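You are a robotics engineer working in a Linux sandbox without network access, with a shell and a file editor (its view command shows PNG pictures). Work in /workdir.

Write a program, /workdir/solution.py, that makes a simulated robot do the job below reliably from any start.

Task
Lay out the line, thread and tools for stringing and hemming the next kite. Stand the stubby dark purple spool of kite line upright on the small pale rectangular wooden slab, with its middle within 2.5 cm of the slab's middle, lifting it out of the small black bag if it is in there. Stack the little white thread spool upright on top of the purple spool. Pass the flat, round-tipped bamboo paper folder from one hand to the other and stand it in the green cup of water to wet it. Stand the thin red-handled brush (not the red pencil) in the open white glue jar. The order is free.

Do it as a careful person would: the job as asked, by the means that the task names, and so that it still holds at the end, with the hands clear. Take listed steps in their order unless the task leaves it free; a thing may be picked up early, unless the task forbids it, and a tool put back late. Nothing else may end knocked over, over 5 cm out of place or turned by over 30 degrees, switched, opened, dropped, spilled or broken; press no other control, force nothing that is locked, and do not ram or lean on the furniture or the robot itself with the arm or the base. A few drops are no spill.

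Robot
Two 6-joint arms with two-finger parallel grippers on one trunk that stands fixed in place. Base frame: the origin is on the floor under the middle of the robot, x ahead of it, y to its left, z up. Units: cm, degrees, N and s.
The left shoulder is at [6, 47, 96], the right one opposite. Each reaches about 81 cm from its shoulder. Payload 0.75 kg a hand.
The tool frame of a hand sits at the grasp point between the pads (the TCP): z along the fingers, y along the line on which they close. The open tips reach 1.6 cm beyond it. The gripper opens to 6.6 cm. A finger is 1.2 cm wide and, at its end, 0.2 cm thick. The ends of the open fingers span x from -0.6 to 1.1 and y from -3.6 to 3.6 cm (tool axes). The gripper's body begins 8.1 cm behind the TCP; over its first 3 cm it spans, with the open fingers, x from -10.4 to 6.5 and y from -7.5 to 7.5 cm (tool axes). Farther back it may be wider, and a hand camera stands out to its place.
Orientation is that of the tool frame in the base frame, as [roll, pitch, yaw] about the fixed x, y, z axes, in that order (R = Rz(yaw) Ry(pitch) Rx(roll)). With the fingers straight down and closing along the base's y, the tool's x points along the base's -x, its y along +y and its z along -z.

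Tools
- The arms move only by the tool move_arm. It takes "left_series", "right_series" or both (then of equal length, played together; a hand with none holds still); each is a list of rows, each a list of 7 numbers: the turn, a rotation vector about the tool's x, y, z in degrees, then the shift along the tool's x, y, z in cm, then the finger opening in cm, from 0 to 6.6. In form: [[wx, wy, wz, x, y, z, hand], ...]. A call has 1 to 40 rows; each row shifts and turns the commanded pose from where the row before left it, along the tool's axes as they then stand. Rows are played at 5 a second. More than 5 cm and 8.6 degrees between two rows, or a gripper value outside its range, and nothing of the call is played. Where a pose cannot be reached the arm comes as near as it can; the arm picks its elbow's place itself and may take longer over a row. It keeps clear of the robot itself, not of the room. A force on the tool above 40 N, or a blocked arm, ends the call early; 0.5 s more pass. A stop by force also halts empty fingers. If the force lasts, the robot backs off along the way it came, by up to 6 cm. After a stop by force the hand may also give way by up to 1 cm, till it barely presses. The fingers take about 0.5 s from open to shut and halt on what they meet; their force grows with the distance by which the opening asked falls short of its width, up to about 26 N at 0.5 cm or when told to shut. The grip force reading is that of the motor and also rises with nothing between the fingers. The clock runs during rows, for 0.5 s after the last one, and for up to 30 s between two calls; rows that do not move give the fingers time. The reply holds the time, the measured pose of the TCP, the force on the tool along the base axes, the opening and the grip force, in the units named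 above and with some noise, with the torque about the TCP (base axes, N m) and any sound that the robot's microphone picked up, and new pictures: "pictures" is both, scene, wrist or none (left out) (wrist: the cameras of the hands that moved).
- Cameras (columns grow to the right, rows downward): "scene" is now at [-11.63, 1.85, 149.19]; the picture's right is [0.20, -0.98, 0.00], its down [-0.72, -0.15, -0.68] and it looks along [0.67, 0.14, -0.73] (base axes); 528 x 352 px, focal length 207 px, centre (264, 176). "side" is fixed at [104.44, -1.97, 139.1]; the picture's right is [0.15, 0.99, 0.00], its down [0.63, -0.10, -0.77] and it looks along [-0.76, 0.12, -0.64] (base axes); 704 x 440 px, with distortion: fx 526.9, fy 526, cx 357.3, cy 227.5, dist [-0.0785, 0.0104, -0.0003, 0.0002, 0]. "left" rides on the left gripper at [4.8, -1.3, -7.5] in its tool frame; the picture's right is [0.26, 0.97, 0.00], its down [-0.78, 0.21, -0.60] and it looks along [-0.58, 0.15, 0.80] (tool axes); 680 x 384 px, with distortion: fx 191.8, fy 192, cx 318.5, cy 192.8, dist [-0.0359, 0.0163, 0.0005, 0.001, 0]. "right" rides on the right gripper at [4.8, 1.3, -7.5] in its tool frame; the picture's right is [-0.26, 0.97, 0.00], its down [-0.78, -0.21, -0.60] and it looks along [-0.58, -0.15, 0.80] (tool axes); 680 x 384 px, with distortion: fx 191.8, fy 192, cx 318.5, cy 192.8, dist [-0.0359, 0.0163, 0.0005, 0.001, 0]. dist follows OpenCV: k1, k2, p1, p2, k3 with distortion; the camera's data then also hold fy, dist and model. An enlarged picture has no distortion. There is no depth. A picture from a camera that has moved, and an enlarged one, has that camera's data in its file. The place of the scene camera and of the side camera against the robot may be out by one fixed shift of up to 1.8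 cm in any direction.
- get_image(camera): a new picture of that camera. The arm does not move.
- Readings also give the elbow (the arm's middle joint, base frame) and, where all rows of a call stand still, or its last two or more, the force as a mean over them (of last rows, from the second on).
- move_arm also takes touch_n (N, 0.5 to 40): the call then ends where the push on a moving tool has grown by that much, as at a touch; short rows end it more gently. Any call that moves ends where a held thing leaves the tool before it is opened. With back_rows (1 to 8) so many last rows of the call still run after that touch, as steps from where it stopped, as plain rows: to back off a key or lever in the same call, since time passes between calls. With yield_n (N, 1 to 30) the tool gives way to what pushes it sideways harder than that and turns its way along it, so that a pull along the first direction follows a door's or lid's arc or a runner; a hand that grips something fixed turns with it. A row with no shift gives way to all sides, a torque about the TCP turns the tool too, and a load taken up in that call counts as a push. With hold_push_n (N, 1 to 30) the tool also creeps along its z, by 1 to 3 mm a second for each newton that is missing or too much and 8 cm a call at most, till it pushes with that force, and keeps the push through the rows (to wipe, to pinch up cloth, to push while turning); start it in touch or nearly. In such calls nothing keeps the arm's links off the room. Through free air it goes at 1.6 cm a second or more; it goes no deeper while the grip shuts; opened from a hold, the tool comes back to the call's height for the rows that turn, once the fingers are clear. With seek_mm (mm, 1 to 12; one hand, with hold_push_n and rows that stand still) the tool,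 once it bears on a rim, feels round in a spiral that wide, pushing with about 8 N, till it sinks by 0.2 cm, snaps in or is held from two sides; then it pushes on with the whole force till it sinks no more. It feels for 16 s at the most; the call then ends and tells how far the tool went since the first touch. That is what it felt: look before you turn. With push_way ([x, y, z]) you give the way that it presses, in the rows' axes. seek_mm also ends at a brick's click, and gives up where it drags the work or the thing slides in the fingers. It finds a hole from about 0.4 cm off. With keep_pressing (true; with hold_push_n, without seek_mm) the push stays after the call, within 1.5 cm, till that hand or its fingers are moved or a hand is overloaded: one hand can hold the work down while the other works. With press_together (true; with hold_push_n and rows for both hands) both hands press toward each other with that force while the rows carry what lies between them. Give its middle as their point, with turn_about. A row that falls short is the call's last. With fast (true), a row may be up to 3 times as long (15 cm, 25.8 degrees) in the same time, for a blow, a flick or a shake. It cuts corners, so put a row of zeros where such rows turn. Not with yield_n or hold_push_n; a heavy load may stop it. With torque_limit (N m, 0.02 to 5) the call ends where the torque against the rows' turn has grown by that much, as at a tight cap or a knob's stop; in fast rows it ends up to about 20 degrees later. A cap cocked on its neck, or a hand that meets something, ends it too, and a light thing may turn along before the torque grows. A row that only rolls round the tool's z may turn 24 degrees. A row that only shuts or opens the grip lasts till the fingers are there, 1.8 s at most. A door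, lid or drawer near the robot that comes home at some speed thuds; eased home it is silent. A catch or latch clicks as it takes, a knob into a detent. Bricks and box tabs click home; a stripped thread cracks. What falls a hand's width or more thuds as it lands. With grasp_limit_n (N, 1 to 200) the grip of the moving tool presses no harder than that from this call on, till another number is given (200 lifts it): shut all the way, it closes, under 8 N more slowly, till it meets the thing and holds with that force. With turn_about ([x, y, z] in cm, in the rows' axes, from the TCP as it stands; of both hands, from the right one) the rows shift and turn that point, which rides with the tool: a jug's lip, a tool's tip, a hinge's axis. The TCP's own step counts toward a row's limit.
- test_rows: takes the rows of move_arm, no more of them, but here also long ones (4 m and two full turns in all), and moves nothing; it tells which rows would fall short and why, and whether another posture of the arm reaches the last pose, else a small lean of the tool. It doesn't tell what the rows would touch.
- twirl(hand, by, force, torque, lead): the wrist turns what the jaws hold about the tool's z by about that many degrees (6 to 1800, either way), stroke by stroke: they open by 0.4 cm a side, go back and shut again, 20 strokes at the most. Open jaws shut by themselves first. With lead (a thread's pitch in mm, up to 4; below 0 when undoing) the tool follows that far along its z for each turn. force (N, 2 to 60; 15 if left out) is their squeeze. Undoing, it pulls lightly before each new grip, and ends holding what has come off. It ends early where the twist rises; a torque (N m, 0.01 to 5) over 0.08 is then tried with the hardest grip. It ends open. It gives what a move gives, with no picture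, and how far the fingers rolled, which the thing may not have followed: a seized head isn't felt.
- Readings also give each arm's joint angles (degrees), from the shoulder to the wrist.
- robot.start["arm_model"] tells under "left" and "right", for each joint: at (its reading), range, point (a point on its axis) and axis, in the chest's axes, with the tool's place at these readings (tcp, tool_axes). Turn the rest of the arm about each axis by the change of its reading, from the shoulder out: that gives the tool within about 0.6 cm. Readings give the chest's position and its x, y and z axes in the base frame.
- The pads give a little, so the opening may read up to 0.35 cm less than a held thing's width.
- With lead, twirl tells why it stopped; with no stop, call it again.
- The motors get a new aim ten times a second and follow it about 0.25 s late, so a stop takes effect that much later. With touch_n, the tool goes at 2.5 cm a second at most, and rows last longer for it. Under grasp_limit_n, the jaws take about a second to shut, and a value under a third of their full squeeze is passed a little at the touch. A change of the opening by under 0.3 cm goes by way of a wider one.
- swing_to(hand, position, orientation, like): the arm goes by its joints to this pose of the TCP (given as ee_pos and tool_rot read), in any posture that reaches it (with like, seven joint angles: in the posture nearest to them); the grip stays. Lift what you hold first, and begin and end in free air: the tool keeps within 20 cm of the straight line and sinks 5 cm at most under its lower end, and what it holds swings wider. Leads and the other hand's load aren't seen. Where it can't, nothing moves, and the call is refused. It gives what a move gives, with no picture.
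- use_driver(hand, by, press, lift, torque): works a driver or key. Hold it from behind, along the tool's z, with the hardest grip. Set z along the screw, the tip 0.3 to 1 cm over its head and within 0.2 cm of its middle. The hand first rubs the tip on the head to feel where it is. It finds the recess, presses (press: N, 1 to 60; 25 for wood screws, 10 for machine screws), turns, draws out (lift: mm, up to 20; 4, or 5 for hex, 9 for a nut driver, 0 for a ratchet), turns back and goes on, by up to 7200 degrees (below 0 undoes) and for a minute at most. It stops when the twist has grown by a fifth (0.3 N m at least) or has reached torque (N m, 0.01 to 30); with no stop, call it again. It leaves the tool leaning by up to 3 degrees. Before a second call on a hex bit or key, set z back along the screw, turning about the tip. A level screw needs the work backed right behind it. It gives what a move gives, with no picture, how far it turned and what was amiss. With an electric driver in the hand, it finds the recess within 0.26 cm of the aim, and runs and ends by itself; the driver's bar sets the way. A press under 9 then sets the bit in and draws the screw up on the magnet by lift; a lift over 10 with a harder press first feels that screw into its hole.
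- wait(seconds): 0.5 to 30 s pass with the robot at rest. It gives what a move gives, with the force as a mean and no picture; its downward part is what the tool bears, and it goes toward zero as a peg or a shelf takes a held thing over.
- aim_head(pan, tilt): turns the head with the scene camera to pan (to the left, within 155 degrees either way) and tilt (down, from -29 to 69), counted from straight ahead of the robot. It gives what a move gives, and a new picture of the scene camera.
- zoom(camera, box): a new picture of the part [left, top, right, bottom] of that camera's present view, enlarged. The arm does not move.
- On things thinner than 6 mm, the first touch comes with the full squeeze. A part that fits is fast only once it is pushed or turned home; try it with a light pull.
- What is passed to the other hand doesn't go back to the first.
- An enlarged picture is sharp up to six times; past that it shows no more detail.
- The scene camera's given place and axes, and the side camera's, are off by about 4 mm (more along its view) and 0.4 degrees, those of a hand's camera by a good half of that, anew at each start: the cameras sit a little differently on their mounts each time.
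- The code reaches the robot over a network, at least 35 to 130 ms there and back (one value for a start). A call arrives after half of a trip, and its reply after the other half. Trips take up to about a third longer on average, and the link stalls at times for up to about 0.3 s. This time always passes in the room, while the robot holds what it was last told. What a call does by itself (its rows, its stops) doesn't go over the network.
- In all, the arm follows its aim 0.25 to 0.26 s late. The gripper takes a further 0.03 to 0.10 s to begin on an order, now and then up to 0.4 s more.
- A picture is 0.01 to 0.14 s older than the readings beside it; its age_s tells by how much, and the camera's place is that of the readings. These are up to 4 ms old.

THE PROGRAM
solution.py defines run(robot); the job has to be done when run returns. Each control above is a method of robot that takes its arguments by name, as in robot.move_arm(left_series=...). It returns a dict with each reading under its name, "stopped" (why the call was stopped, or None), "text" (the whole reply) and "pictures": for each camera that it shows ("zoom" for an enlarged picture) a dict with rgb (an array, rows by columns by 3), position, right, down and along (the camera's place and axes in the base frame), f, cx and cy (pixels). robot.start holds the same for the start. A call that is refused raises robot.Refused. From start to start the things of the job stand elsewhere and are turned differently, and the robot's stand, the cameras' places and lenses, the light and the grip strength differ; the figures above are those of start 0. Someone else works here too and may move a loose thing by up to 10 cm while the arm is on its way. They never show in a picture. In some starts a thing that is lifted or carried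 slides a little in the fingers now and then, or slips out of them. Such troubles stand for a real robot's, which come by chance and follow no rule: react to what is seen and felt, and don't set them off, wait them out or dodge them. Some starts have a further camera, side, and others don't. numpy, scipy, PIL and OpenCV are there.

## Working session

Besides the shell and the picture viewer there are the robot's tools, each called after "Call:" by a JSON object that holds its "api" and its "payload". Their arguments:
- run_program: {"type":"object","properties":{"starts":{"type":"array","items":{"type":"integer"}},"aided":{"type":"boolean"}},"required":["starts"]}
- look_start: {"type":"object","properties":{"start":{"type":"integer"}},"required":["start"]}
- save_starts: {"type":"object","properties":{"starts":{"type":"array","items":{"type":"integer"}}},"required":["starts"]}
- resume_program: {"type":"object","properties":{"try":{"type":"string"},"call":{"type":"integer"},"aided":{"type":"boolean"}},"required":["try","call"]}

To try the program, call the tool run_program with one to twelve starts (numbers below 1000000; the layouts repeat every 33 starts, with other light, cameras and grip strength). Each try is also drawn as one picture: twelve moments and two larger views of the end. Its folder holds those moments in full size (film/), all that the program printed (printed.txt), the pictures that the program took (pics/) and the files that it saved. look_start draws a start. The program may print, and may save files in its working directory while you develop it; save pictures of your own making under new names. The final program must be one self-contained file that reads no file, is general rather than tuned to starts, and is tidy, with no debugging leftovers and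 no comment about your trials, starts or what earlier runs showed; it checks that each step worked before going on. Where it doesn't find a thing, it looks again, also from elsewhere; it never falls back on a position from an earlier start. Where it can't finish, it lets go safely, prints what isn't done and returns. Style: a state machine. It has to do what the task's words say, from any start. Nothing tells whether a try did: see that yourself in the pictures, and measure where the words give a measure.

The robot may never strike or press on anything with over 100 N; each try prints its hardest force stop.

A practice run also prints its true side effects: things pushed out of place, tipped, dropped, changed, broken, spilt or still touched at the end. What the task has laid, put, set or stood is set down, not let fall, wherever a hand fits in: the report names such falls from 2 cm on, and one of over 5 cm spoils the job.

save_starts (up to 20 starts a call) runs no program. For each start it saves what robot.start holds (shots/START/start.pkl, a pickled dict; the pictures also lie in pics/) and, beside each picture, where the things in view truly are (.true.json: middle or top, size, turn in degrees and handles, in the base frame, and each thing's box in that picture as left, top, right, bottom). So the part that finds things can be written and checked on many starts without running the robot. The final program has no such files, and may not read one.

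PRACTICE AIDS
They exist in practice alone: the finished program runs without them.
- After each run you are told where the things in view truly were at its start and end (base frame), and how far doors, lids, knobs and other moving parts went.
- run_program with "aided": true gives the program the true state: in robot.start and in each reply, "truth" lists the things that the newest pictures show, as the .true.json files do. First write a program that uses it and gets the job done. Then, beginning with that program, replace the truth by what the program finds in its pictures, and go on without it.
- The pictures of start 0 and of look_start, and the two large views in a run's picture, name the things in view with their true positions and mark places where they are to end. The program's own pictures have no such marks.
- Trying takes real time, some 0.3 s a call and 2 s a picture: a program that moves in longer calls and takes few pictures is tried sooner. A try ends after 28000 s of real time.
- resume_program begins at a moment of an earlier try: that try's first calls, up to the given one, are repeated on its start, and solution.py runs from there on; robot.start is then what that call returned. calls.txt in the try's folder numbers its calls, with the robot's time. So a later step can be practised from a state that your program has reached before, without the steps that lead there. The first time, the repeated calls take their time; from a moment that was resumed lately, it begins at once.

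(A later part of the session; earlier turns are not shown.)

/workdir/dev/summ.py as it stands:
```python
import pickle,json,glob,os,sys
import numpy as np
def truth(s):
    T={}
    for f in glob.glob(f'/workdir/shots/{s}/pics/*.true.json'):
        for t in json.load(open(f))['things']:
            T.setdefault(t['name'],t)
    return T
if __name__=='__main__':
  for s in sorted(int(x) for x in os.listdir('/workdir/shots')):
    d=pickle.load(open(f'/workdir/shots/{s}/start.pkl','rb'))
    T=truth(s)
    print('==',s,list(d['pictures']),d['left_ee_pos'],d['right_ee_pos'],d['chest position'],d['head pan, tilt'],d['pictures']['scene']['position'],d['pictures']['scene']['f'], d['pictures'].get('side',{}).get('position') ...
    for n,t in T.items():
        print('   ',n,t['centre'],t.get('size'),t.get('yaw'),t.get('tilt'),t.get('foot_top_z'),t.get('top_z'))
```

```bash
cd /workdir; cat > dev/mont.py <<'E'
import sys,cv2,numpy as np
def mont(files,out,cols=3,scale=1.0,labels=None):
    ims=[]
    for i,f in enumerate(files):
        im=cv2.imread(f) if isinstance(f,str) else f.copy()
        if scale!=1: im=cv2.resize(im,None,fx=scale,fy=scale,interpolation=cv2.INTER_AREA if scale<1 else cv2.INTER_CUBIC)
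        if labels: cv2.putText(im,str(labels[i]),(4,16),0,0.5,(0,255,255),1)
        ims.append(im)
    h=max(i.shape[0] for i in ims);w=max(i.shape[1] for i in ims)
    rows=(len(ims)+cols-1)//cols
    M=np.zeros((rows*h,cols*w,3),np.uint8)
    for i,im in enumerate(ims):
        M[i//cols*h:i//cols*h+im.shape[0],i%cols*w:i%cols*w+im.shape[1]]=im
    cv2.imwrite(out,M)
E
cd dev; python3 -c "
from mont import *
for k in range(3):
    r=range(k*9,k*9+9)
    mont([f'/workdir/shots/{s}/pics/000_side.png' for s in r],f'/tmp/m{k}.jpg',3,0.9,list(r))
r=range(0,9)
mont([f'/workdir/shots/{s}/pics/000_scene.png' for s in r],f'/tmp/s0.jpg',3,1.2,list(r))
from summ import *
names=['line spool','dye sample board','thread spool','bamboo paper folder','rinse cup','glue brush','glue jar','small open bag']
for s in range(40):
    T=truth(s)
    print(s,' | '.join('%5.1f %5.1f %4s'%(T[n]['centre'][0],T[n]['centre'][1],int(T[n].get('yaw',0)) if n in names[1:6:2] else T[n].get('tilt','')) if n in T else '-' for n in names), T['rinse cup']['foot_top_z'][0],[n for n in T if n not in names+['paper offcut']])
"
```

```text
0  58.4 -15.4    0 |  48.3   2.1   12 |  33.9  -7.1    0 |  42.7 -18.9 -135 |  43.4  23.3    0 |  33.6  12.5 -102 |  57.7  26.7    0 |  60.5 -17.8      71.8 []
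1  47.6 -22.8    0 |  35.1  -2.1  101 |  31.8 -15.2    0 |  38.3 -24.0  113 |  37.1  28.7    0 |  31.1  11.3  158 |  53.4  25.9    0 |  55.5 -22.8      71.8 []
2  57.5 -20.0    0 |  41.8  -4.4  179 |  31.9   2.9    0 |  42.2 -23.0 -116 |  39.4  27.7    0 |  49.7   8.6  -17 |  50.9  26.1    0 | - 71.8 []
3  49.2 -30.5    0 |  46.7  -9.9 -158 |  32.1 -13.9    0 |  40.5 -28.3  -77 |  44.3  20.3    0 |  38.2   3.1 -180 |  55.8  15.3    0 |  60.5 -27.8      71.8 []
4  49.7 -28.9    0 |  38.4  -6.1    4 |  25.5  -2.8    0 |  37.0 -26.1   26 |  36.1  32.6    0 |  41.5   6.9  176 |  50.6  17.6    0 |  55.7 -22.7      71.8 []
5  43.7 -21.0    0 |  41.0   0.0  175 |  30.2 -11.9    0 |  36.4 -17.7  -98 |  38.8  34.0    0 |  30.0  22.8   75 |  50.6  27.1    0 |  55.5 -17.8      71.8 []
6  57.5 -30.2    0 |  45.0  -7.1  140 |  31.6 -16.6    0 |  43.6 -26.8  156 |  38.8  28.8    0 |  41.8  15.8  -41 |  65.3  17.8    0 | - 71.8 []
7  67.5 -16.2    2 |  52.0  -3.4 -135 |  37.2 -10.6    0 |  39.9 -26.8  162 |  48.5  33.4    0 |  49.1   9.1 -178 |  67.0  20.5    0 | - 71.8 []
8  55.5 -20.7    0 |  41.5  -3.3 -125 |  26.2   6.3    0 |  33.8 -21.8   72 |  40.9  26.8    0 |  37.1  14.8  155 |  55.6  18.7    0 | - 71.8 []
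9  57.5 -20.1    0 |  40.6  -5.2   16 |  27.9  -3.5    0 |  38.1 -22.5   20 |  48.5  31.4    0 |  33.1  12.7  -13 |  54.2  18.0    0 |  55.6 -18.1      71.8 []
10  47.0 -22.6    0 |  40.7  -4.7   80 |  26.4  -5.6    0 |  37.1 -28.4  179 |  44.3  18.3    0 |  28.0  15.3 -116 |  52.5   7.6    0 |  52.9 -23.3      71.8 []
11  55.0 -19.2    0 |  39.9  -1.1  -88 |  25.3  -0.7    0 |  40.6 -20.3 -133 |  32.8  31.1    0 |  43.5  12.1    2 |  45.1  19.1    0 |  55.5 -17.8      71.8 []
12  41.2 -11.0    0 |  44.6  -9.5  -12 |  30.7  -8.4    0 |  35.3 -27.3  -30 |  36.2  16.4    0 |  31.3   4.8  174 |  52.7  23.1    0 |  45.4 -18.6      71.8 []
13  47.4 -20.1    0 |  40.2  -3.5 -180 |  33.5  10.9    0 |  32.9 -20.3   19 |  40.5  23.8    0 |  35.0  16.1 -179 |  58.9  15.5    0 |  55.5 -17.8      71.8 []
14  49.7 -12.4   90 |  46.0  -2.0    0 |  32.6   5.9    0 |  36.2 -11.9 -103 |  39.7  29.3    0 |  40.6  17.4  -17 |  58.5  10.8    0 | - 71.8 []
15  49.6 -19.1    0 |  36.0  -2.0    0 |  25.0  -8.4    0 |  31.7 -17.9  -22 |  28.6  29.7    0 |  28.8  15.6 -137 |  45.6  12.3    0 |  50.5 -17.8      71.8 []
16  55.5 -16.4    0 |  41.0  -2.0    0 |  31.5  -1.1    0 |  41.1 -22.0  141 |  32.6  21.0    0 |  31.5  11.3 -169 |  50.4  11.8    0 |  55.5 -17.8      71.8 []
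17  53.8 -22.6    0 |  41.7  -6.3   93 |  26.7 -12.9    0 |  33.2 -18.9    0 |  35.5  16.9    0 |  43.1   4.4  -10 |  57.2  25.7    0 |  55.5 -22.8      71.8 []
18  51.8 -26.2    0 |  33.7  -4.0    1 |  22.7 -10.6    0 |  33.3 -19.7  142 |  25.2  24.1    0 |  27.7   8.8   -9 |  53.4   8.9    0 |  50.5 -22.8      71.8 []
19  56.9 -20.6    0 |  41.0  -7.0    0 |  31.9  -5.3    0 |  34.5 -22.2  -43 |  31.1  16.9    0 |  42.6   4.5  170 |  52.2  26.0    0 |  55.5 -22.8      71.8 []
20  56.4 -26.2    0 |  36.1 -14.2  156 |  26.7  -0.4    0 |  34.0 -28.4  -15 |  29.0  12.5    0 |  48.4   3.1  170 |  50.7  21.6    0 |  55.5 -27.8      71.8 []
21  52.5 -24.9    0 |  42.0  -5.6  -95 |  26.1 -12.6    0 |  35.6 -22.2 -177 |  42.2  26.7    0 |  44.1  14.3 -173 |  57.0  25.7    0 |  55.5 -22.8      71.8 []
22  48.7 -22.7    0 |  41.0  -7.0    0 |  30.0 -13.3    0 |  29.0 -25.3 -128 |  42.4  24.3    0 |  33.6   3.3  179 |  49.6   9.6    0 |  55.6 -22.8      71.8 []
23  54.6 -19.3    0 |  34.3  -4.8   85 |  24.9   4.9    0 |  26.4 -21.2   25 |  30.4  33.2    0 |  35.8  11.7  -10 |  32.8  20.9    0 |  53.0 -18.9      71.8 []
24  53.1 -26.6    0 |  34.6 -12.3 -105 |  32.3   0.1    0 |  25.5 -33.9   -6 |  25.5  21.0    0 |  39.4  10.9  -93 |  50.2   7.3    0 |  54.4 -28.8      71.8 ['paper strip']
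25  52.1 -29.1    0 |  38.4  -3.7 -178 |  26.1  -7.0    0 |  28.0 -21.0  -93 |  32.7  32.2    0 |  27.4  10.6  -67 |  55.3  25.3    0 |  55.8 -23.1      71.8 []
26  55.0 -20.5    0 |  41.0  -2.0    0 |  29.2  -4.6    0 |  33.2 -16.1  164 |  42.9  38.5    0 |  28.3  12.4  -60 |  46.3  23.4    0 | - 71.8 []
27  57.3 -21.2    0 |  41.2  -4.8  154 |  28.4 -11.8    0 |  30.8 -24.8   42 |  41.5  16.1    0 |  35.2   9.0    0 |  51.7  26.2    0 |  55.5 -22.8      71.8 []
28  46.5 -22.7    0 |  27.2  -8.5   40 |  25.9   4.9    0 |  36.2 -24.6  -32 |  30.9  32.3    0 |  28.1  12.2  163 |  46.9   6.1    0 |  47.1 -23.2      71.8 []
29  48.6 -19.8    0 |  36.0  -2.0    0 |  25.9  -1.8    0 |  31.3 -16.4 -145 |  24.1  35.7    0 |  32.1  12.2  -26 |  49.5  10.4    0 |  50.4 -18.0      71.8 []
30  57.4 -18.2    0 |  42.2   0.7 -168 |  30.3  -3.7    0 |  35.8 -19.7  160 |  44.3  32.7    0 |  29.8  24.0   62 |  45.7  16.7    0 | - 71.8 []
31  51.3 -29.9    0 |  50.0  -7.9   -6 |  37.0  -5.5    0 |  30.9 -22.6 -104 |  38.2  17.7    0 |  39.5   5.3 -173 |  54.6   6.6    0 |  60.5 -27.8      71.8 []
32  57.7 -24.2    0 |  40.2  -5.8   24 |  28.2  -6.7    0 |  31.6 -27.7   -4 |  28.6  17.5    0 |  36.2  17.1  -92 |  52.8  15.1    0 |  55.5 -22.8      71.8 []
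33  58.4 -15.4    0 |  48.3   2.1   12 |  33.9  -7.1    0 |  42.7 -18.9 -135 |  43.4  23.3    0 |  33.6  12.6 -102 |  57.7  26.7    0 |  60.5 -17.8      71.8 []
34  47.6 -22.8    0 |  35.1  -2.1  101 |  31.8 -15.2    0 |  38.3 -23.9  113 |  37.1  28.7    0 |  31.1  11.3  158 |  53.4  25.9    0 |  55.5 -22.8      71.8 []
35  57.5 -20.0    0 |  41.8  -4.4  179 |  31.9   2.9    0 |  42.2 -23.0 -116 |  39.4  27.7    0 |  49.7   8.6  -17 |  50.9  26.1    0 |  55.5 -22.8      71.8 []
36  49.2 -30.5    0 |  46.7  -9.9 -158 |  32.1 -13.9    0 |  40.5 -28.3  -77 |  44.3  20.3    0 |  38.2   3.1 -180 |  55.8  15.3    0 |  60.5 -27.8      71.8 []
37  49.7 -28.9    0 |  38.4  -6.1    4 |  25.5  -2.8    0 |  37.0 -26.1   26 |  36.1  32.6    0 |  41.5   6.9  176 |  50.6  17.6    0 |  55.7 -22.7      71.8 []
38  43.7 -21.0    0 |  41.0   0.0  175 |  30.2 -11.9    0 |  36.4 -17.7  -98 |  38.8  34.0    0 |  30.0  22.8   75 |  50.6  27.1    0 | - 71.8 []
39  57.5 -30.2    0 |  45.0  -7.1  140 |  31.6 -16.6    0 |  43.6 -26.8  156 |  38.8  28.8    0 |  41.8  15.8  -41 |  65.3  17.8    0 |  60.5 -27.8      71.8 []
```

View /tmp/m0.jpg

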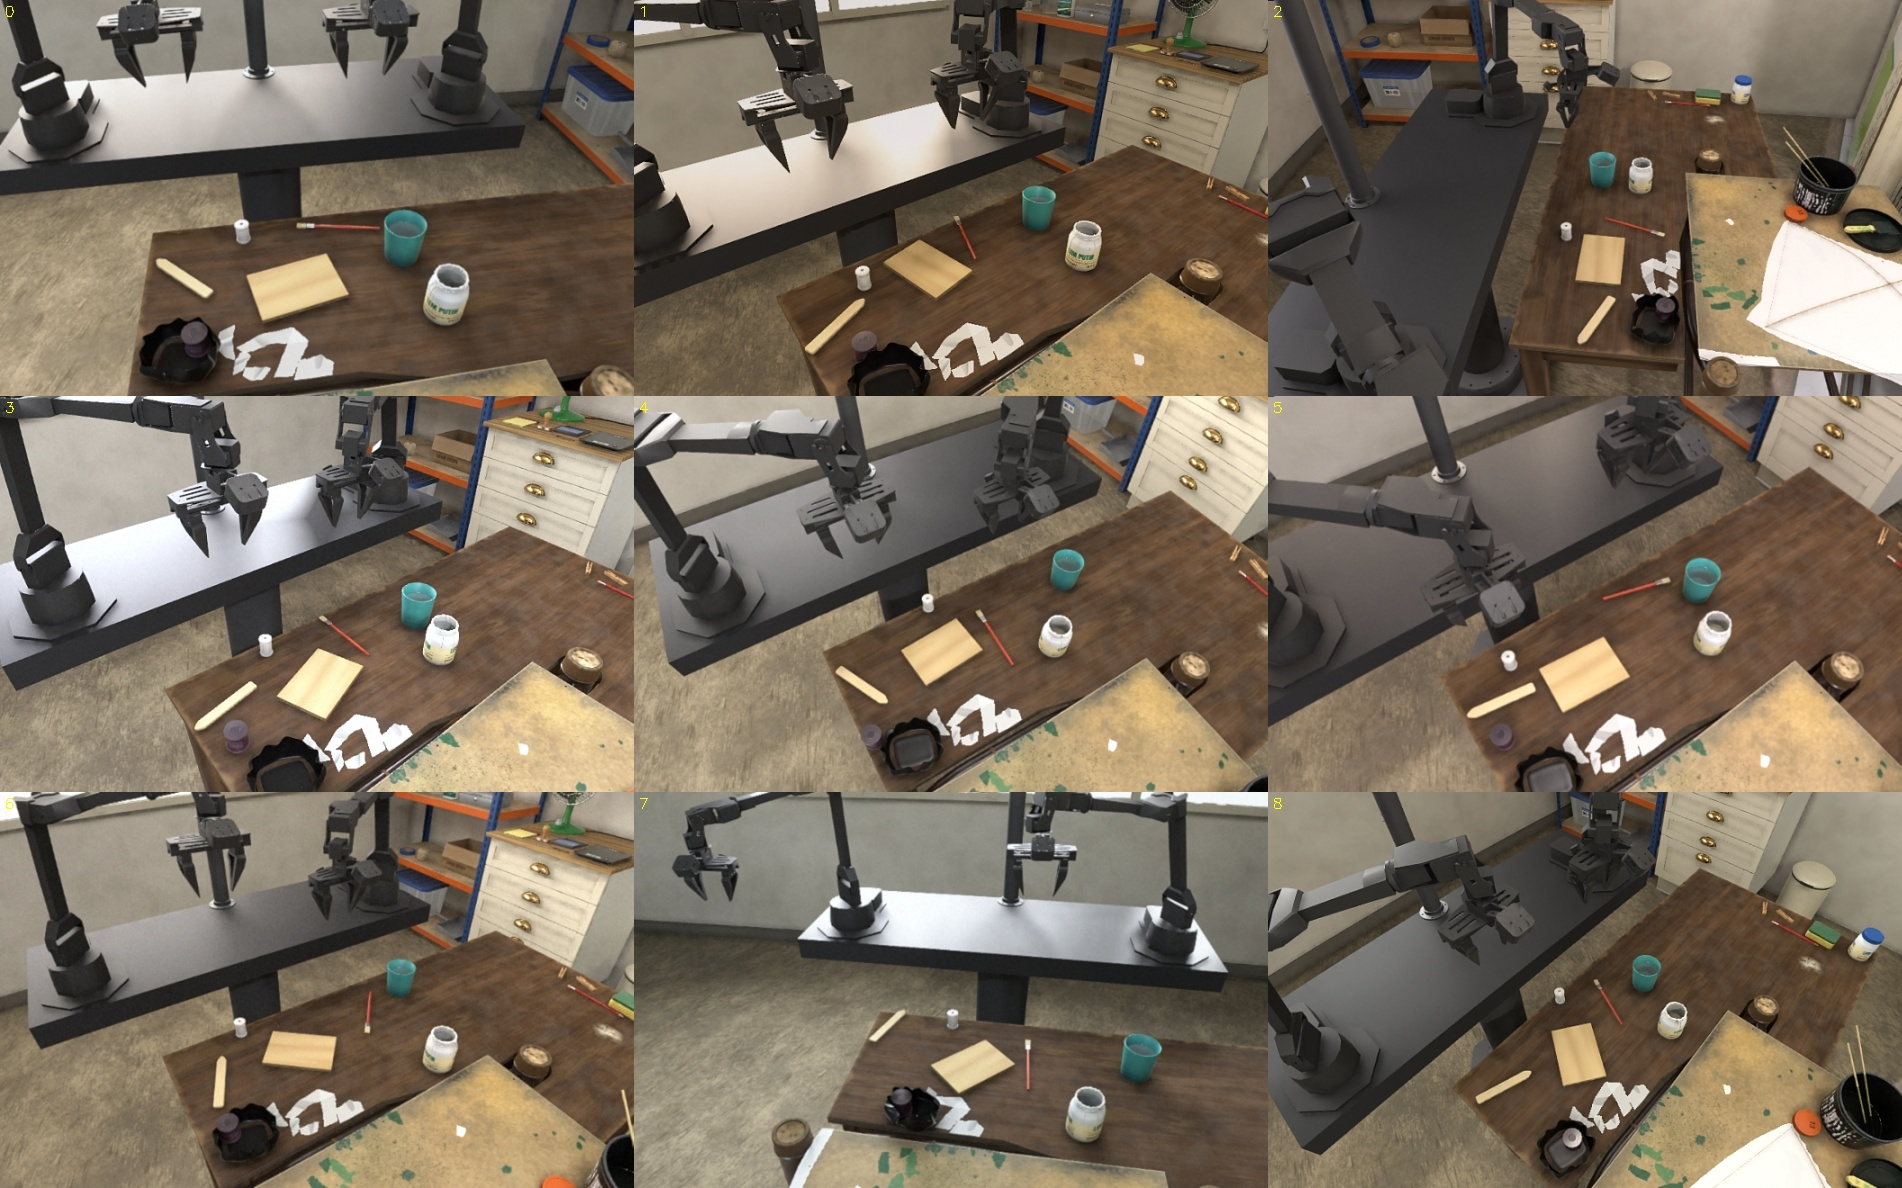

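View /tmp/s0.jpg

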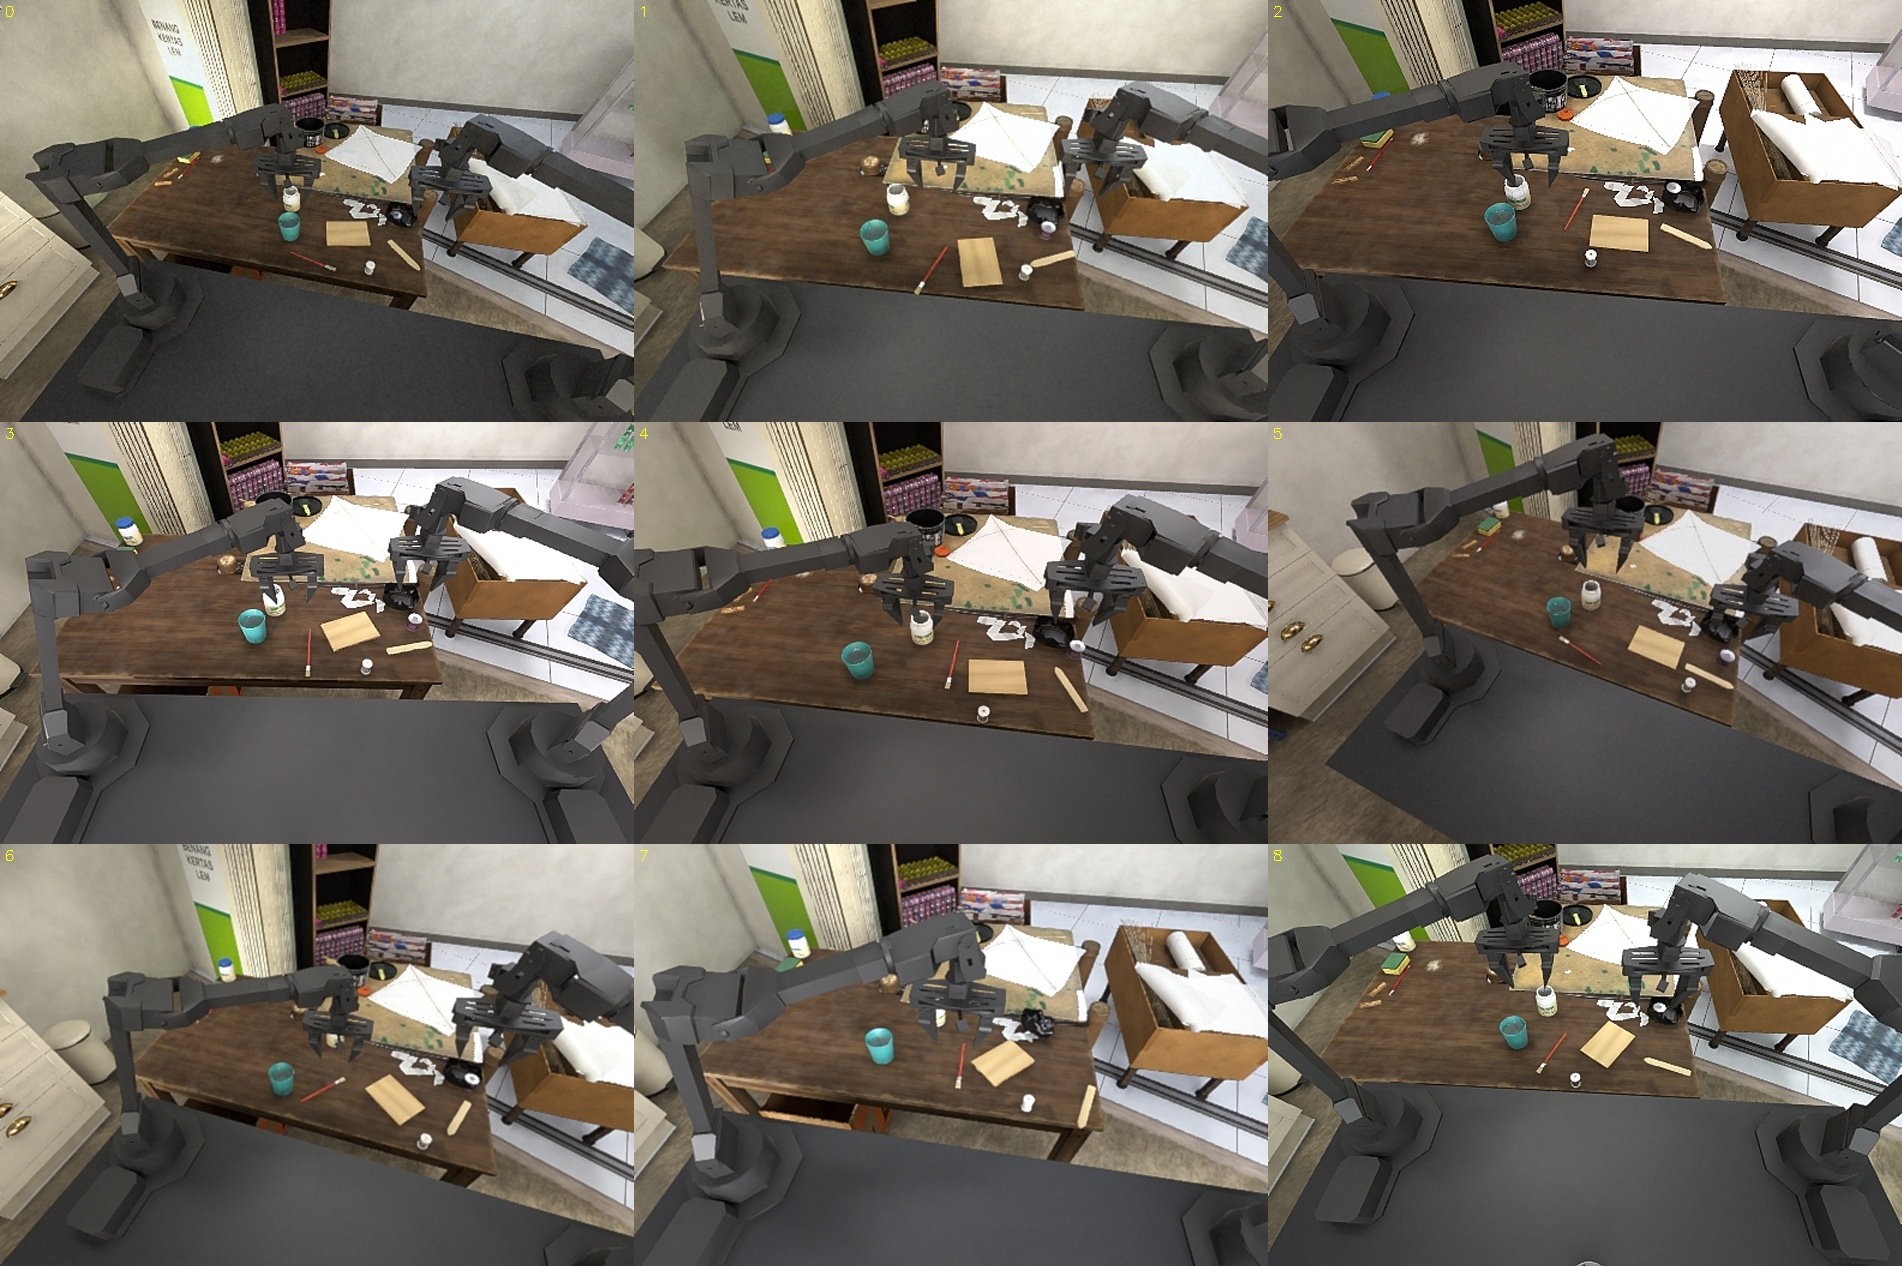

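View /tmp/m1.jpg

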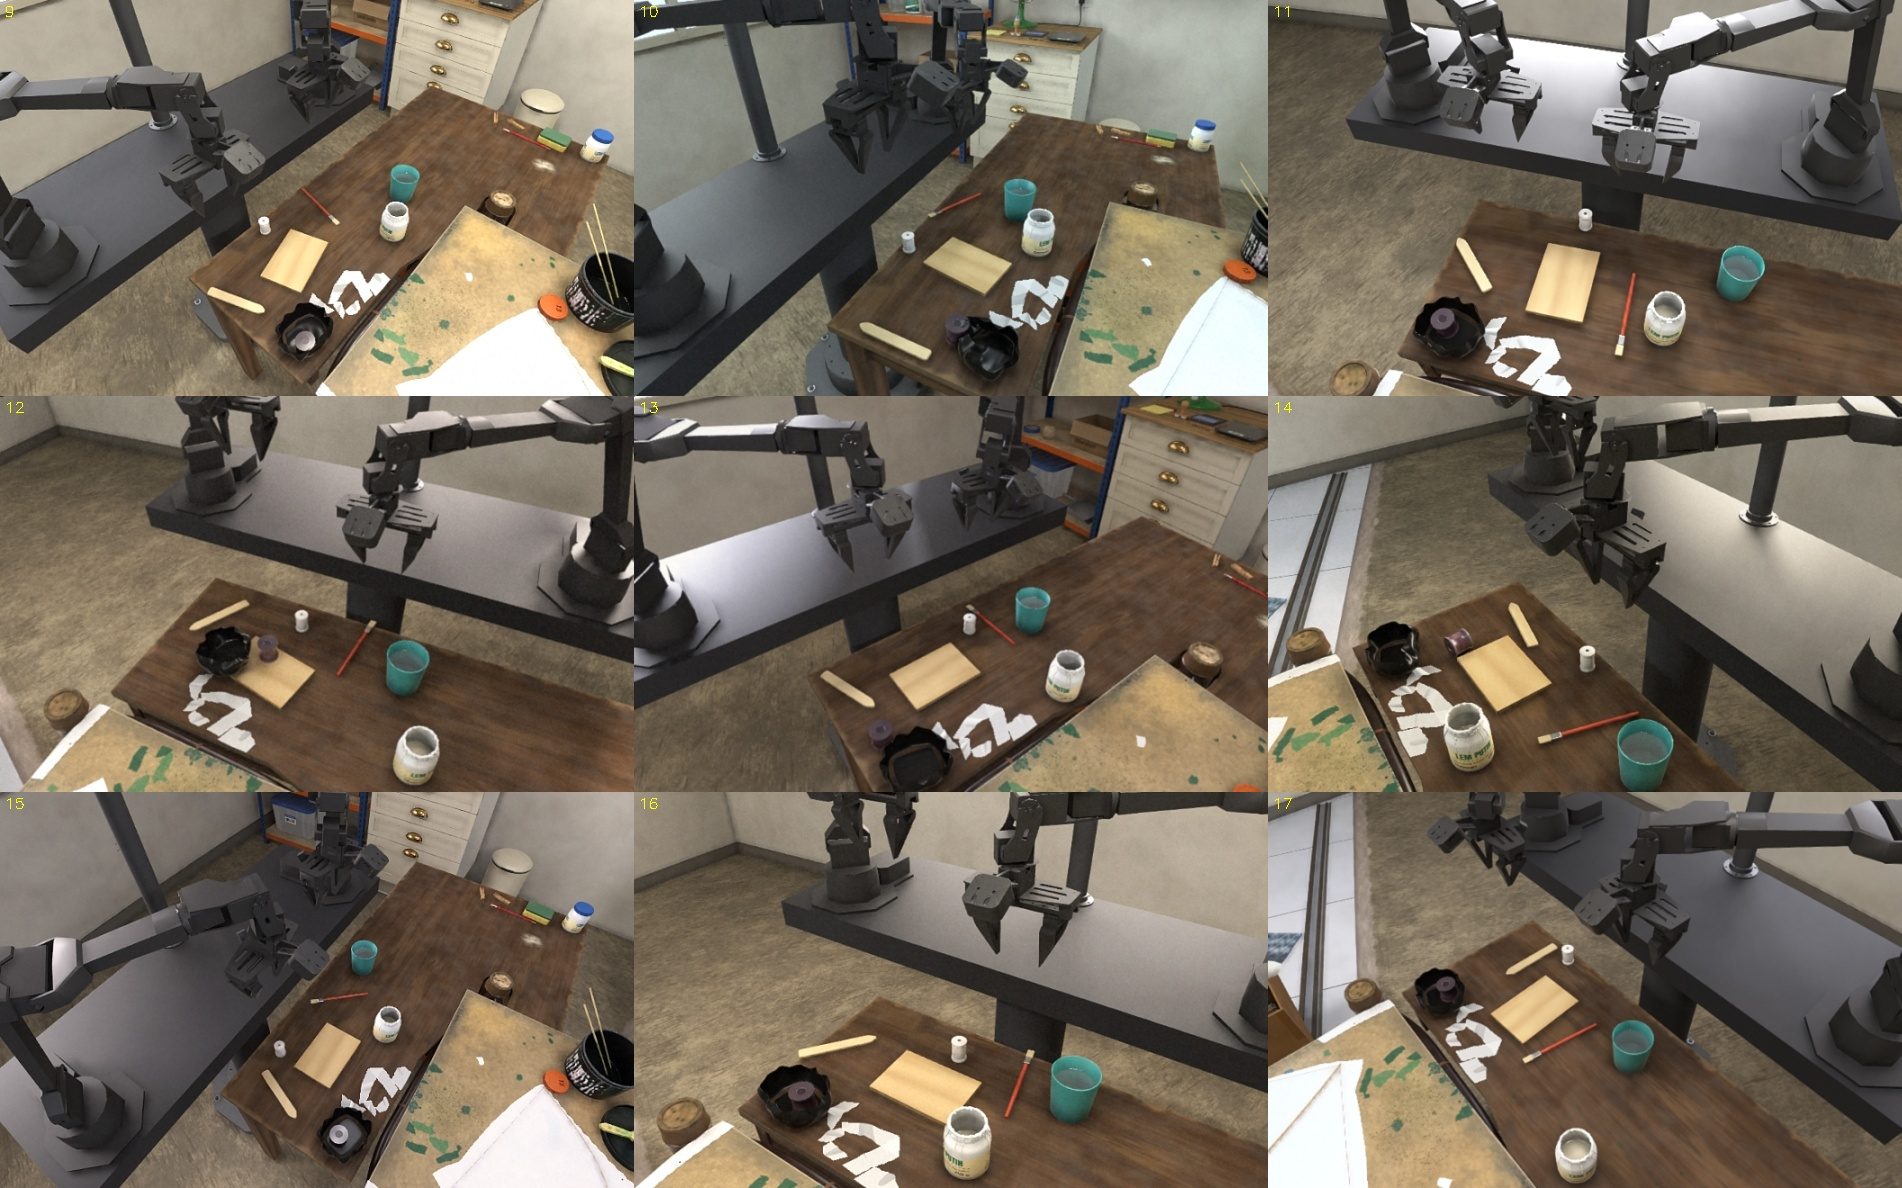

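View /tmp/m2.jpg

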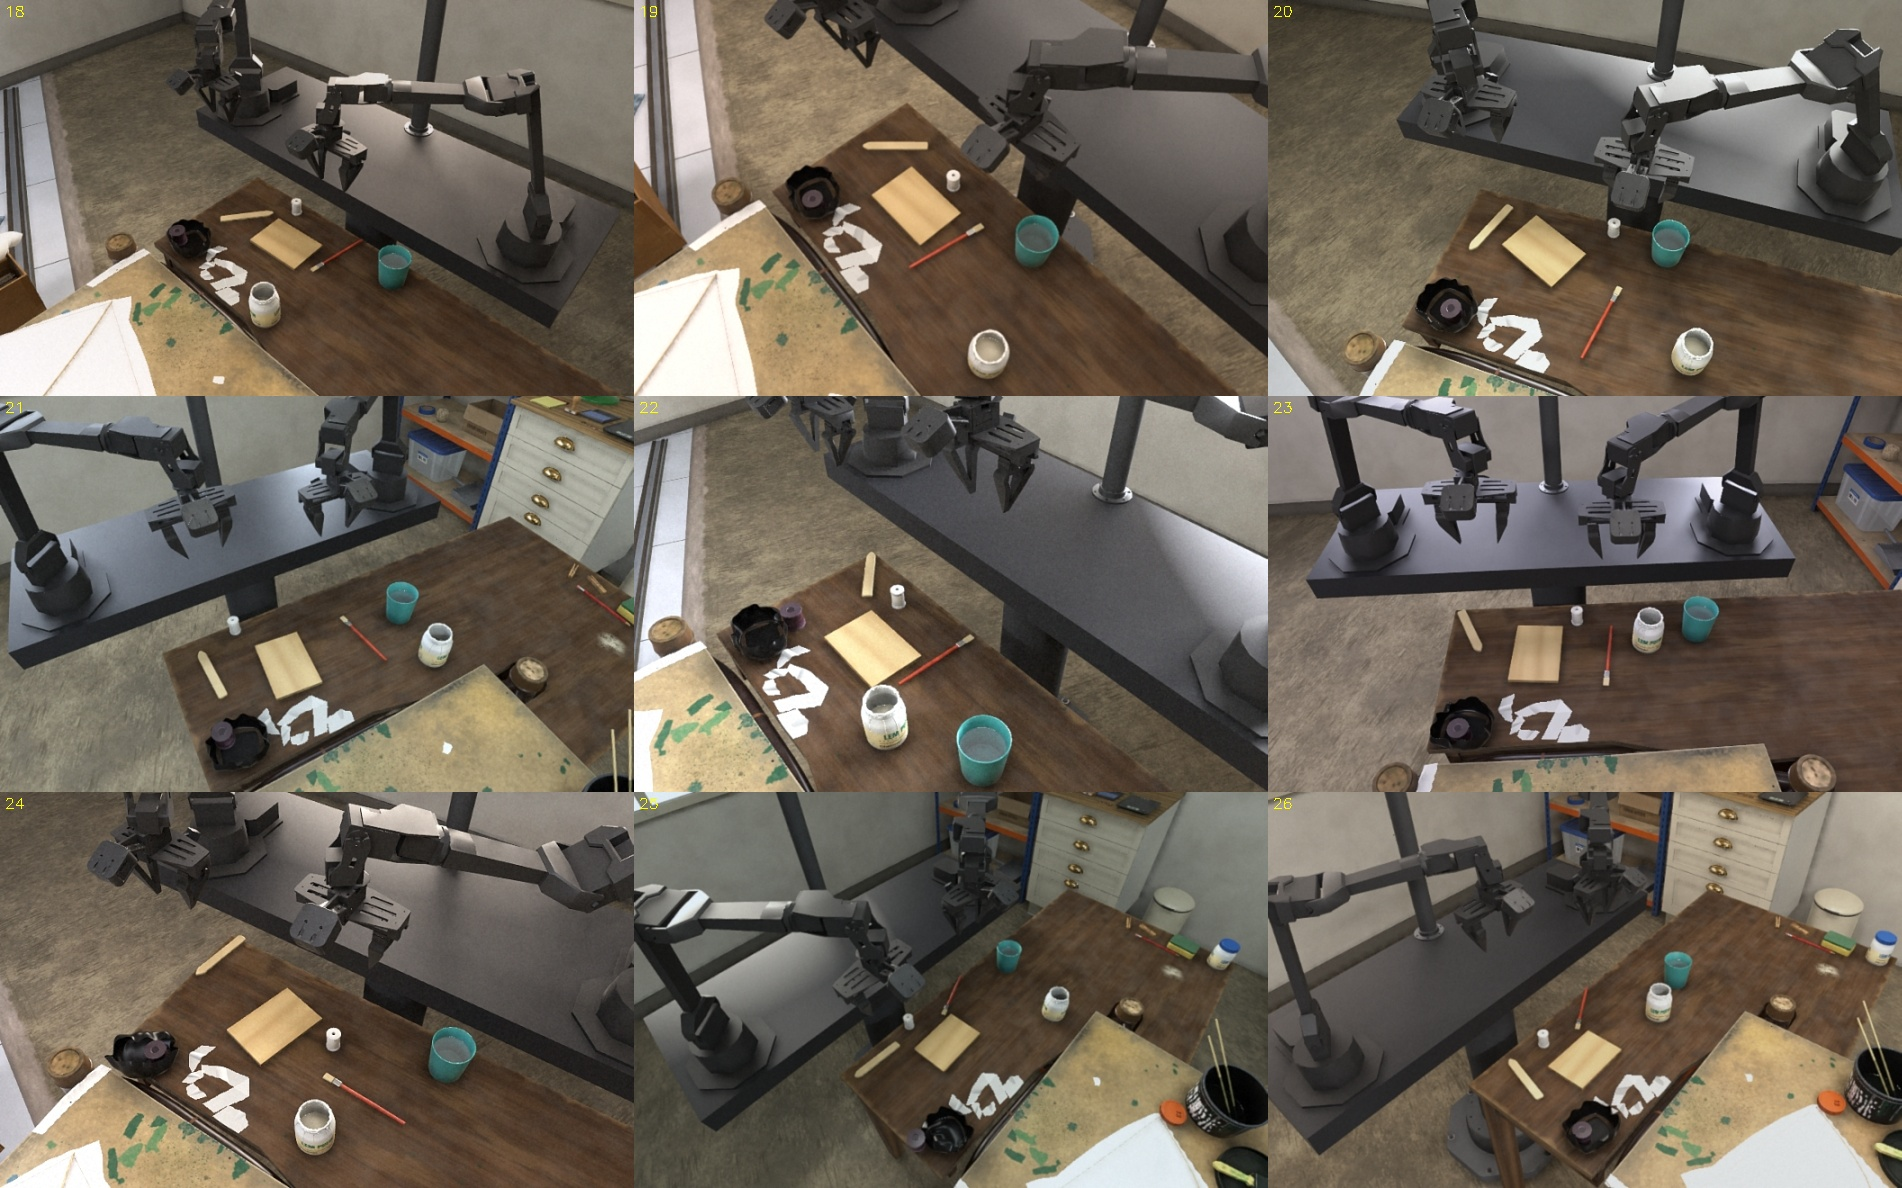

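```bash
cd /workdir; grep -A9 -E "== (12|14|7|24|28) " dev/summ.txt | grep -v == | grep -E "line spool|bag|board|strip"; grep "line spool" dev/summ.txt | awk '{print $5,$9,$10,$11,$12}' | sort | uniq -c | awk '{print $2,$4,$5,$6}' | sort | uniq -c
```

```text
    line spool [67.5, -16.2, 73.9] [4.2, 4.2, 4.0] 174.0 2 [71.8, 75.9] None
    dye sample board [52.0, -3.4, 72.2] [11.0, 16.0, 0.9] -135.0 0 [71.8, 72.7] None
    line spool [55.5, -20.7, 73.8] [4.2, 4.2, 4.0] 158.0 0 [71.8, 75.8] None
    line spool [41.2, -11.0, 74.7] [4.2, 4.2, 4.0] 32.0 0 [72.7, 76.7] None
    dye sample board [44.6, -9.5, 72.2] [11.0, 16.0, 0.9] -12.0 0 [71.8, 72.7] None
    small open bag [45.4, -18.6, 74.3] None None None None 77.7
    line spool [49.7, -12.4, 73.9] [4.2, 4.2, 4.0] 98.0 90 [71.3, 76.5] None
    dye sample board [46.0, -2.0, 72.2] [11.0, 16.0, 0.9] 0.0 0 [71.8, 72.7] None
    line spool [53.1, -26.6, 73.8] [4.2, 4.2, 4.0] 78.0 0 [71.8, 75.9] None
    dye sample board [34.6, -12.3, 72.2] [11.0, 16.0, 0.9] -105.0 0 [71.8, 72.7] None
    small open bag [54.4, -28.8, 74.0] None None None None 77.7
    line spool [46.5, -22.7, 73.8] [4.2, 4.2, 4.0] 180.0 0 [71.8, 75.8] None
    dye sample board [27.2, -8.5, 72.2] [11.0, 16.0, 0.9] 40.0 0 [71.8, 72.7] None
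    small open bag [47.1, -23.2, 73.4] None None None None 76.9
     28 73.8] 0 [71.8, 75.8]
      1 73.8] 0 [71.8, 75.9]
      1 73.9] 2 [71.8, 75.9]
      1 73.9] 90 [71.3, 76.5]
      1 74.7] 0 [72.7, 76.7]
```

```bash
cd /workdir; cat > solution.py <<'E'
import pickle, time, numpy as np
def run(robot):
    log=[]
    def call(name,**k):
        t=time.time()
        try: r=getattr(robot,name)(**k)
        except robot.Refused as e:
            print(name,'REFUSED',e); return None
        log.append((name,k,r))
        print('>>',name,{a:(b if 'series' not in a else (len(b),b[0])) for a,b in k.items()},'real %.1f'%(time.time()-t), r.get('clock'), r.get('right_ee_pos'), r.get('right_tool_rot'), r.get('right_ft_force'), r.get('right_gripper_width'), r.get('right_gripper_force'), r.get('stopped'), list(r.get('pictures',{})))
        return r
    print([a for a in dir(robot) if not a.startswith('_')])
    r=call('move_arm',right_series=[[0,0,0,0,0,0,6.6]]); print(r['text']); print(list(r))
    for i in range(3): call('move_arm',right_series=[[0,0,0,0,0,0,6.6]]*2)
    call('move_arm',right_series=[[0,0,0,0,0,2,6.6]]*5)
    for i in range(2): call('move_arm',right_series=[[0,0,0,0,0,0,6.6]]*2)
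    for i in range(5): call('move_arm',right_series=[[0,0,0,0,0,-0.2,6.6]])
    for i in range(5): call('move_arm',right_series=[[0,0,0,0,0,0.2,6.6]])
    for i in range(5): call('move_arm',right_series=[[0,0,0,0,0.2,0,6.6]])
    for i in range(5): call('move_arm',right_series=[[0,0,0,0,-0.2,0,6.6]])
    call('move_arm',right_series=[[0,0,0,0,0,-2,6.6]]*5)
    r=call('test_rows',right_series=[[0,0,0,-20,0,20,6.6],[0,0,0,-20,0,0,6.6]]); print(r)
    r=call('swing_to',hand='right',position=[30,-50,100],orientation=[180,0,180]); print(r['text'])
    r=call('swing_to',hand='left',position=[30,55,100],orientation=[180,0,180]); print(r['text'])
    r=call('aim_head',pan=0,tilt=54); print(r['text'])
    print({a:b for a,b in r['pictures']['scene'].items() if a!='rgb'})
    r=call('zoom',camera='scene',box=[150,100,378,252]); print(r['text']); print({a:(b if a!='rgb' else b.shape) for a,b in r['pictures']['zoom'].items()})
    r=call('zoom',camera='scene',box=[250,130,338,188]); print({a:(b if a!='rgb' else b.shape) for a,b in r['pictures']['zoom'].items()})
    r=call('zoom',camera='scene',box=[180,120,268,208]); print({a:(b if a!='rgb' else b.shape) for a,b in r['pictures']['zoom'].items()})
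    r=call('swing_to',hand='right',position=[50,-20,88],orientation=[180,0,180])
    r=call('get_image',camera='right'); print(r['text'])
    r=call('zoom',camera='right',box=[200,60,440,300]); print({a:(b if a!='rgb' else b.shape) for a,b in r['pictures']['zoom'].items()})
    r=call('zoom',camera='right',box=[0,0,680,384]); print({a:(b if a!='rgb' else b.shape) for a,b in r['pictures']['zoom'].items()})
    call('move_arm',right_series=[[0,0,0,0,0,0,3.0]],pictures='wrist')
    call('move_arm',right_series=[[0,0,0,0,0,0,0]],pictures='both')
    call('move_arm',right_series=[[0,0,0,0,0,0,6.6]])
    pickle.dump(log,open('log.pkl','wb'))
E
```

```text
(no output)
```

Call:
{"api": "run_program", "payload": {"starts": [0], "aided": true}}

```text
start 0: the program ran to its end; ended at 38 s after 42 calls; force stops 0; side effects: none; picture: runs/003_start0/film.png
truly, at the start (base frame, cm): line spool middle [58.4, -15.4, 73.8], turned -19.0 degrees; dye sample board middle [48.3, 2.1, 72.2], turned 12.0 degrees; thread spool middle [33.9, -7.1, 73.9], turned 176.0 degrees; bamboo paper folder middle [42.7, -18.9, 72.1], turned -135.0 degrees; rinse cup middle [43.4, 23.3, 76.1], turned 117.0 degrees; glue brush middle [33.6, 12.5, 72.1], turned -102.0 degrees; glue jar middle [57.7, 26.7, 76.4], turned 142.0 degrees; paper offcut middle [58.5, -10.8, 72.0], its own corners [[54.9, -9.4, 71.8], [56.0, -12.0, 71.8], [59.4, -12.3, 72.1], [61.8, -9.5, 71.8]], 100% lying open; small open bag middle [60.5, -17.8, 73.4]
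truly, at the end (base frame, cm): line spool middle [58.4, -15.4, 73.8], turned -19.0 degrees; dye sample board middle [48.3, 2.1, 72.2], turned 12.0 degrees; thread spool middle [33.9, -7.1, 73.9], turned 176.0 degrees; bamboo paper folder middle [42.7, -18.9, 72.1], turned -135.0 degrees; rinse cup middle [43.4, 23.3, 76.1], turned 117.0 degrees; glue brush middle [33.6, 12.5, 72.1], turned -102.0 degrees; glue jar middle [57.7, 26.7, 76.4], turned 142.0 degrees; small open bag middle [60.5, -17.8, 73.4]; paper offcut middle [58.5, -10.8, 72.0], its own corners [[54.9, -9.4, 71.8], [56.0, -12.0, 71.8], [59.4, -12.3, 72.1], [61.8, -9.5, 71.8]], 100% lying open; paper offcut middle [62.3, -8.5, 72.0], its own corners [[60.2, -7.7, 71.9], [60.7, -8.7, 71.9], [64.5, -10.0, 71.8], [63.1, -7.8, 71.8]], 100% lying open; paper offcut middle [59.0, -3.7, 72.0], its own corners [[56.8, 0.2, 71.8], [57.8, -5.0, 72.2], [60.7, -8.0, 71.8], [59.9, 2.4, 71.8]], 100% lying open; paper offcut middle [64.7, -6.4, 72.0], its own corners [[64.2, -3.9, 71.8], [63.3, -8.0, 71.8], [65.8, -7.3, 72.0], [65.9, -5.3, 71.8]], 100% lying open; paper offcut middle [62.2, -0.3, 71.9], its own corners [[60.0, 2.7, 71.8], [56.9, 0.4, 71.8], [65.8, -3.6, 71.8], [65.5, -0.3, 71.8]], 100% lying open; paper offcut middle [65.2, 3.0, 71.9], its own corners [[63.2, 4.3, 72.3], [63.5, 0.6, 71.9], [66.7, -0.5, 71.8], [66.8, 5.4, 71.8]], 100% lying open; paper strip middle [78.3, -25.0, 72.0], its own corners [[69.8, -23.2, 72.0], [70.1, -25.7, 72.0], [87.0, -26.1, 72.0], [86.3, -24.0, 72.0]], 100% lying open
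, -1.    ,  0.    ]), 'down': array([-0.8094, -0.0009, -0.5873]), 'along': array([ 5.873e-01,  7.000e-04, -8.094e-01]), 'f': 479.2, 'cx': 264.0, 'cy': 176.0, 'age_s': 0.048, 'rgb': (352, 528, 3)}
>> zoom {'camera': 'scene', 'box': [250, 130, 338, 188]} real 0.6 None None None None None None None ['zoom']
{'position': array([-1.2260e+01,  1.0000e-02,  1.4813e+02]), 'right': array([ 0.0011, -1.    ,  0.    ]), 'down': array([-0.8094, -0.0009, -0.5873]), 'along': array([ 5.873e-01,  6.000e-04, -8.094e-01]), 'f': 1241.5, 'cx': 84.0, 'cy': 278.0, 'age_s': 0.024, 'rgb': (352, 528, 3)}
>> zoom {'camera': 'scene', 'box': [180, 120, 268, 208]} real 0.6 None None None None None None None ['zoom']
{'position': array([-1.2260e+01,  1.0000e-02,  1.4813e+02]), 'right': array([ 0.0011, -1.    ,  0.    ]), 'down': array([-0.8094, -0.0009, -0.5873]), 'along': array([ 5.873e-01,  6.000e-04, -8.094e-01]), 'f': 827.6, 'cx': 424.0, 'cy': 224.0, 'age_s': 0.034, 'rgb': (352, 528, 3)}
>> swing_to {'hand': 'right', 'position': [50, -20, 88], 'orientation': [180, 0, 180]} real 2.1 33.6 [49.55, -20.43, 87.28] [-179.2, -1.2, 179.9] [-18.8, -11.6, -0.7] 6.6 0.1 None []
>> get_image {'camera': 'right'} real 1.7 None None None None None None None ['right']
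taken
>> zoom {'camera': 'right', 'box': [200, 60, 440, 300]} real 2.4 None None None None None None None ['zoom']
{'position': array([ 45.06, -19.01,  94.91]), 'right': array([ 0.2576,  0.9661, -0.0183]), 'down': array([ 0.7867, -0.1987,  0.5845]), 'along': array([ 0.5612, -0.165 , -0.8111]), 'f': 301.8, 'cx': 338.0, 'cy': 213.3, 'age_s': 0.037, 'rgb': (385, 680, 3)}
>> zoom {'camera': 'right', 'box': [0, 0, 680, 384]} real 1.1 None None None None None None None ['zoom']
{'position': array([ 45.07, -19.  ,  94.91]), 'right': array([ 0.2576,  0.9661, -0.0182]), 'down': array([ 0.7866, -0.1987,  0.5846]), 'along': array([ 0.5613, -0.1649, -0.8111]), 'f': 188.8, 'cx': 325.9, 'cy': 193.5, 'age_s': 0.033, 'rgb': (385, 680, 3)}
>> move_arm {'right_series': (1, [0, 0, 0, 0, 0, 0, 3.0]), 'pictures': 'wrist'} real 1.7 35.0 [49.7, -20.29, 87.34] [-179.4, -1.0, 179.8] [-19.5, -12.5, -2.4] 2.99 0.1 None ['right']
>> move_arm {'right_series': (1, [0, 0, 0, 0, 0, 0, 0]), 'pictures': 'both'} real 2.5 36.0 [49.71, -20.28, 87.35] [-179.4, -1.0, 179.8] [-10.1, -7.6, 0.4] 0.0 20.3 None ['scene', 'right']
>> move_arm {'right_series': (1, [0, 0, 0, 0, 0, 0, 6.6])} real 1.4 37.7 [49.73, -20.26, 87.34] [-179.4, -0.9, 179.8] [9.7, 5.5, 1.7] 6.6 0.0 None []
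```

```bash
cd /workdir; ls; ls -R tries* runs* 2>/dev/null | head -60
```

```text
dev
pics
runs
shots
solution.py
start0
runs:
003_start0

runs/003_start0:
calls.txt
film
film.png
log.pkl
pics
printed.txt
solution.py

runs/003_start0/film:
00_0s.png
01_6s.png
02_6s.png
03_11s.png
04_17s.png
05_23s.png
06_23s.png
07_28s.png
08_31s.png
09_36s.png
10_36s.png
11_38s.png

runs/003_start0/pics:
000_left.json
000_left.png
000_right.json
000_right.png
000_scene.json
000_scene.png
000_side.json
000_side.png
037_scene.json
037_scene.png
038_zoom.json
038_zoom.png
039_zoom.json
039_zoom.png
040_zoom.json
040_zoom.png
042_right.json
042_right.png
043_zoom.json
043_zoom.png
044_zoom.json
044_zoom.png
045_right.json
045_right.png
046_right.json
046_right.png
046_scene.json
046_scene.png
```

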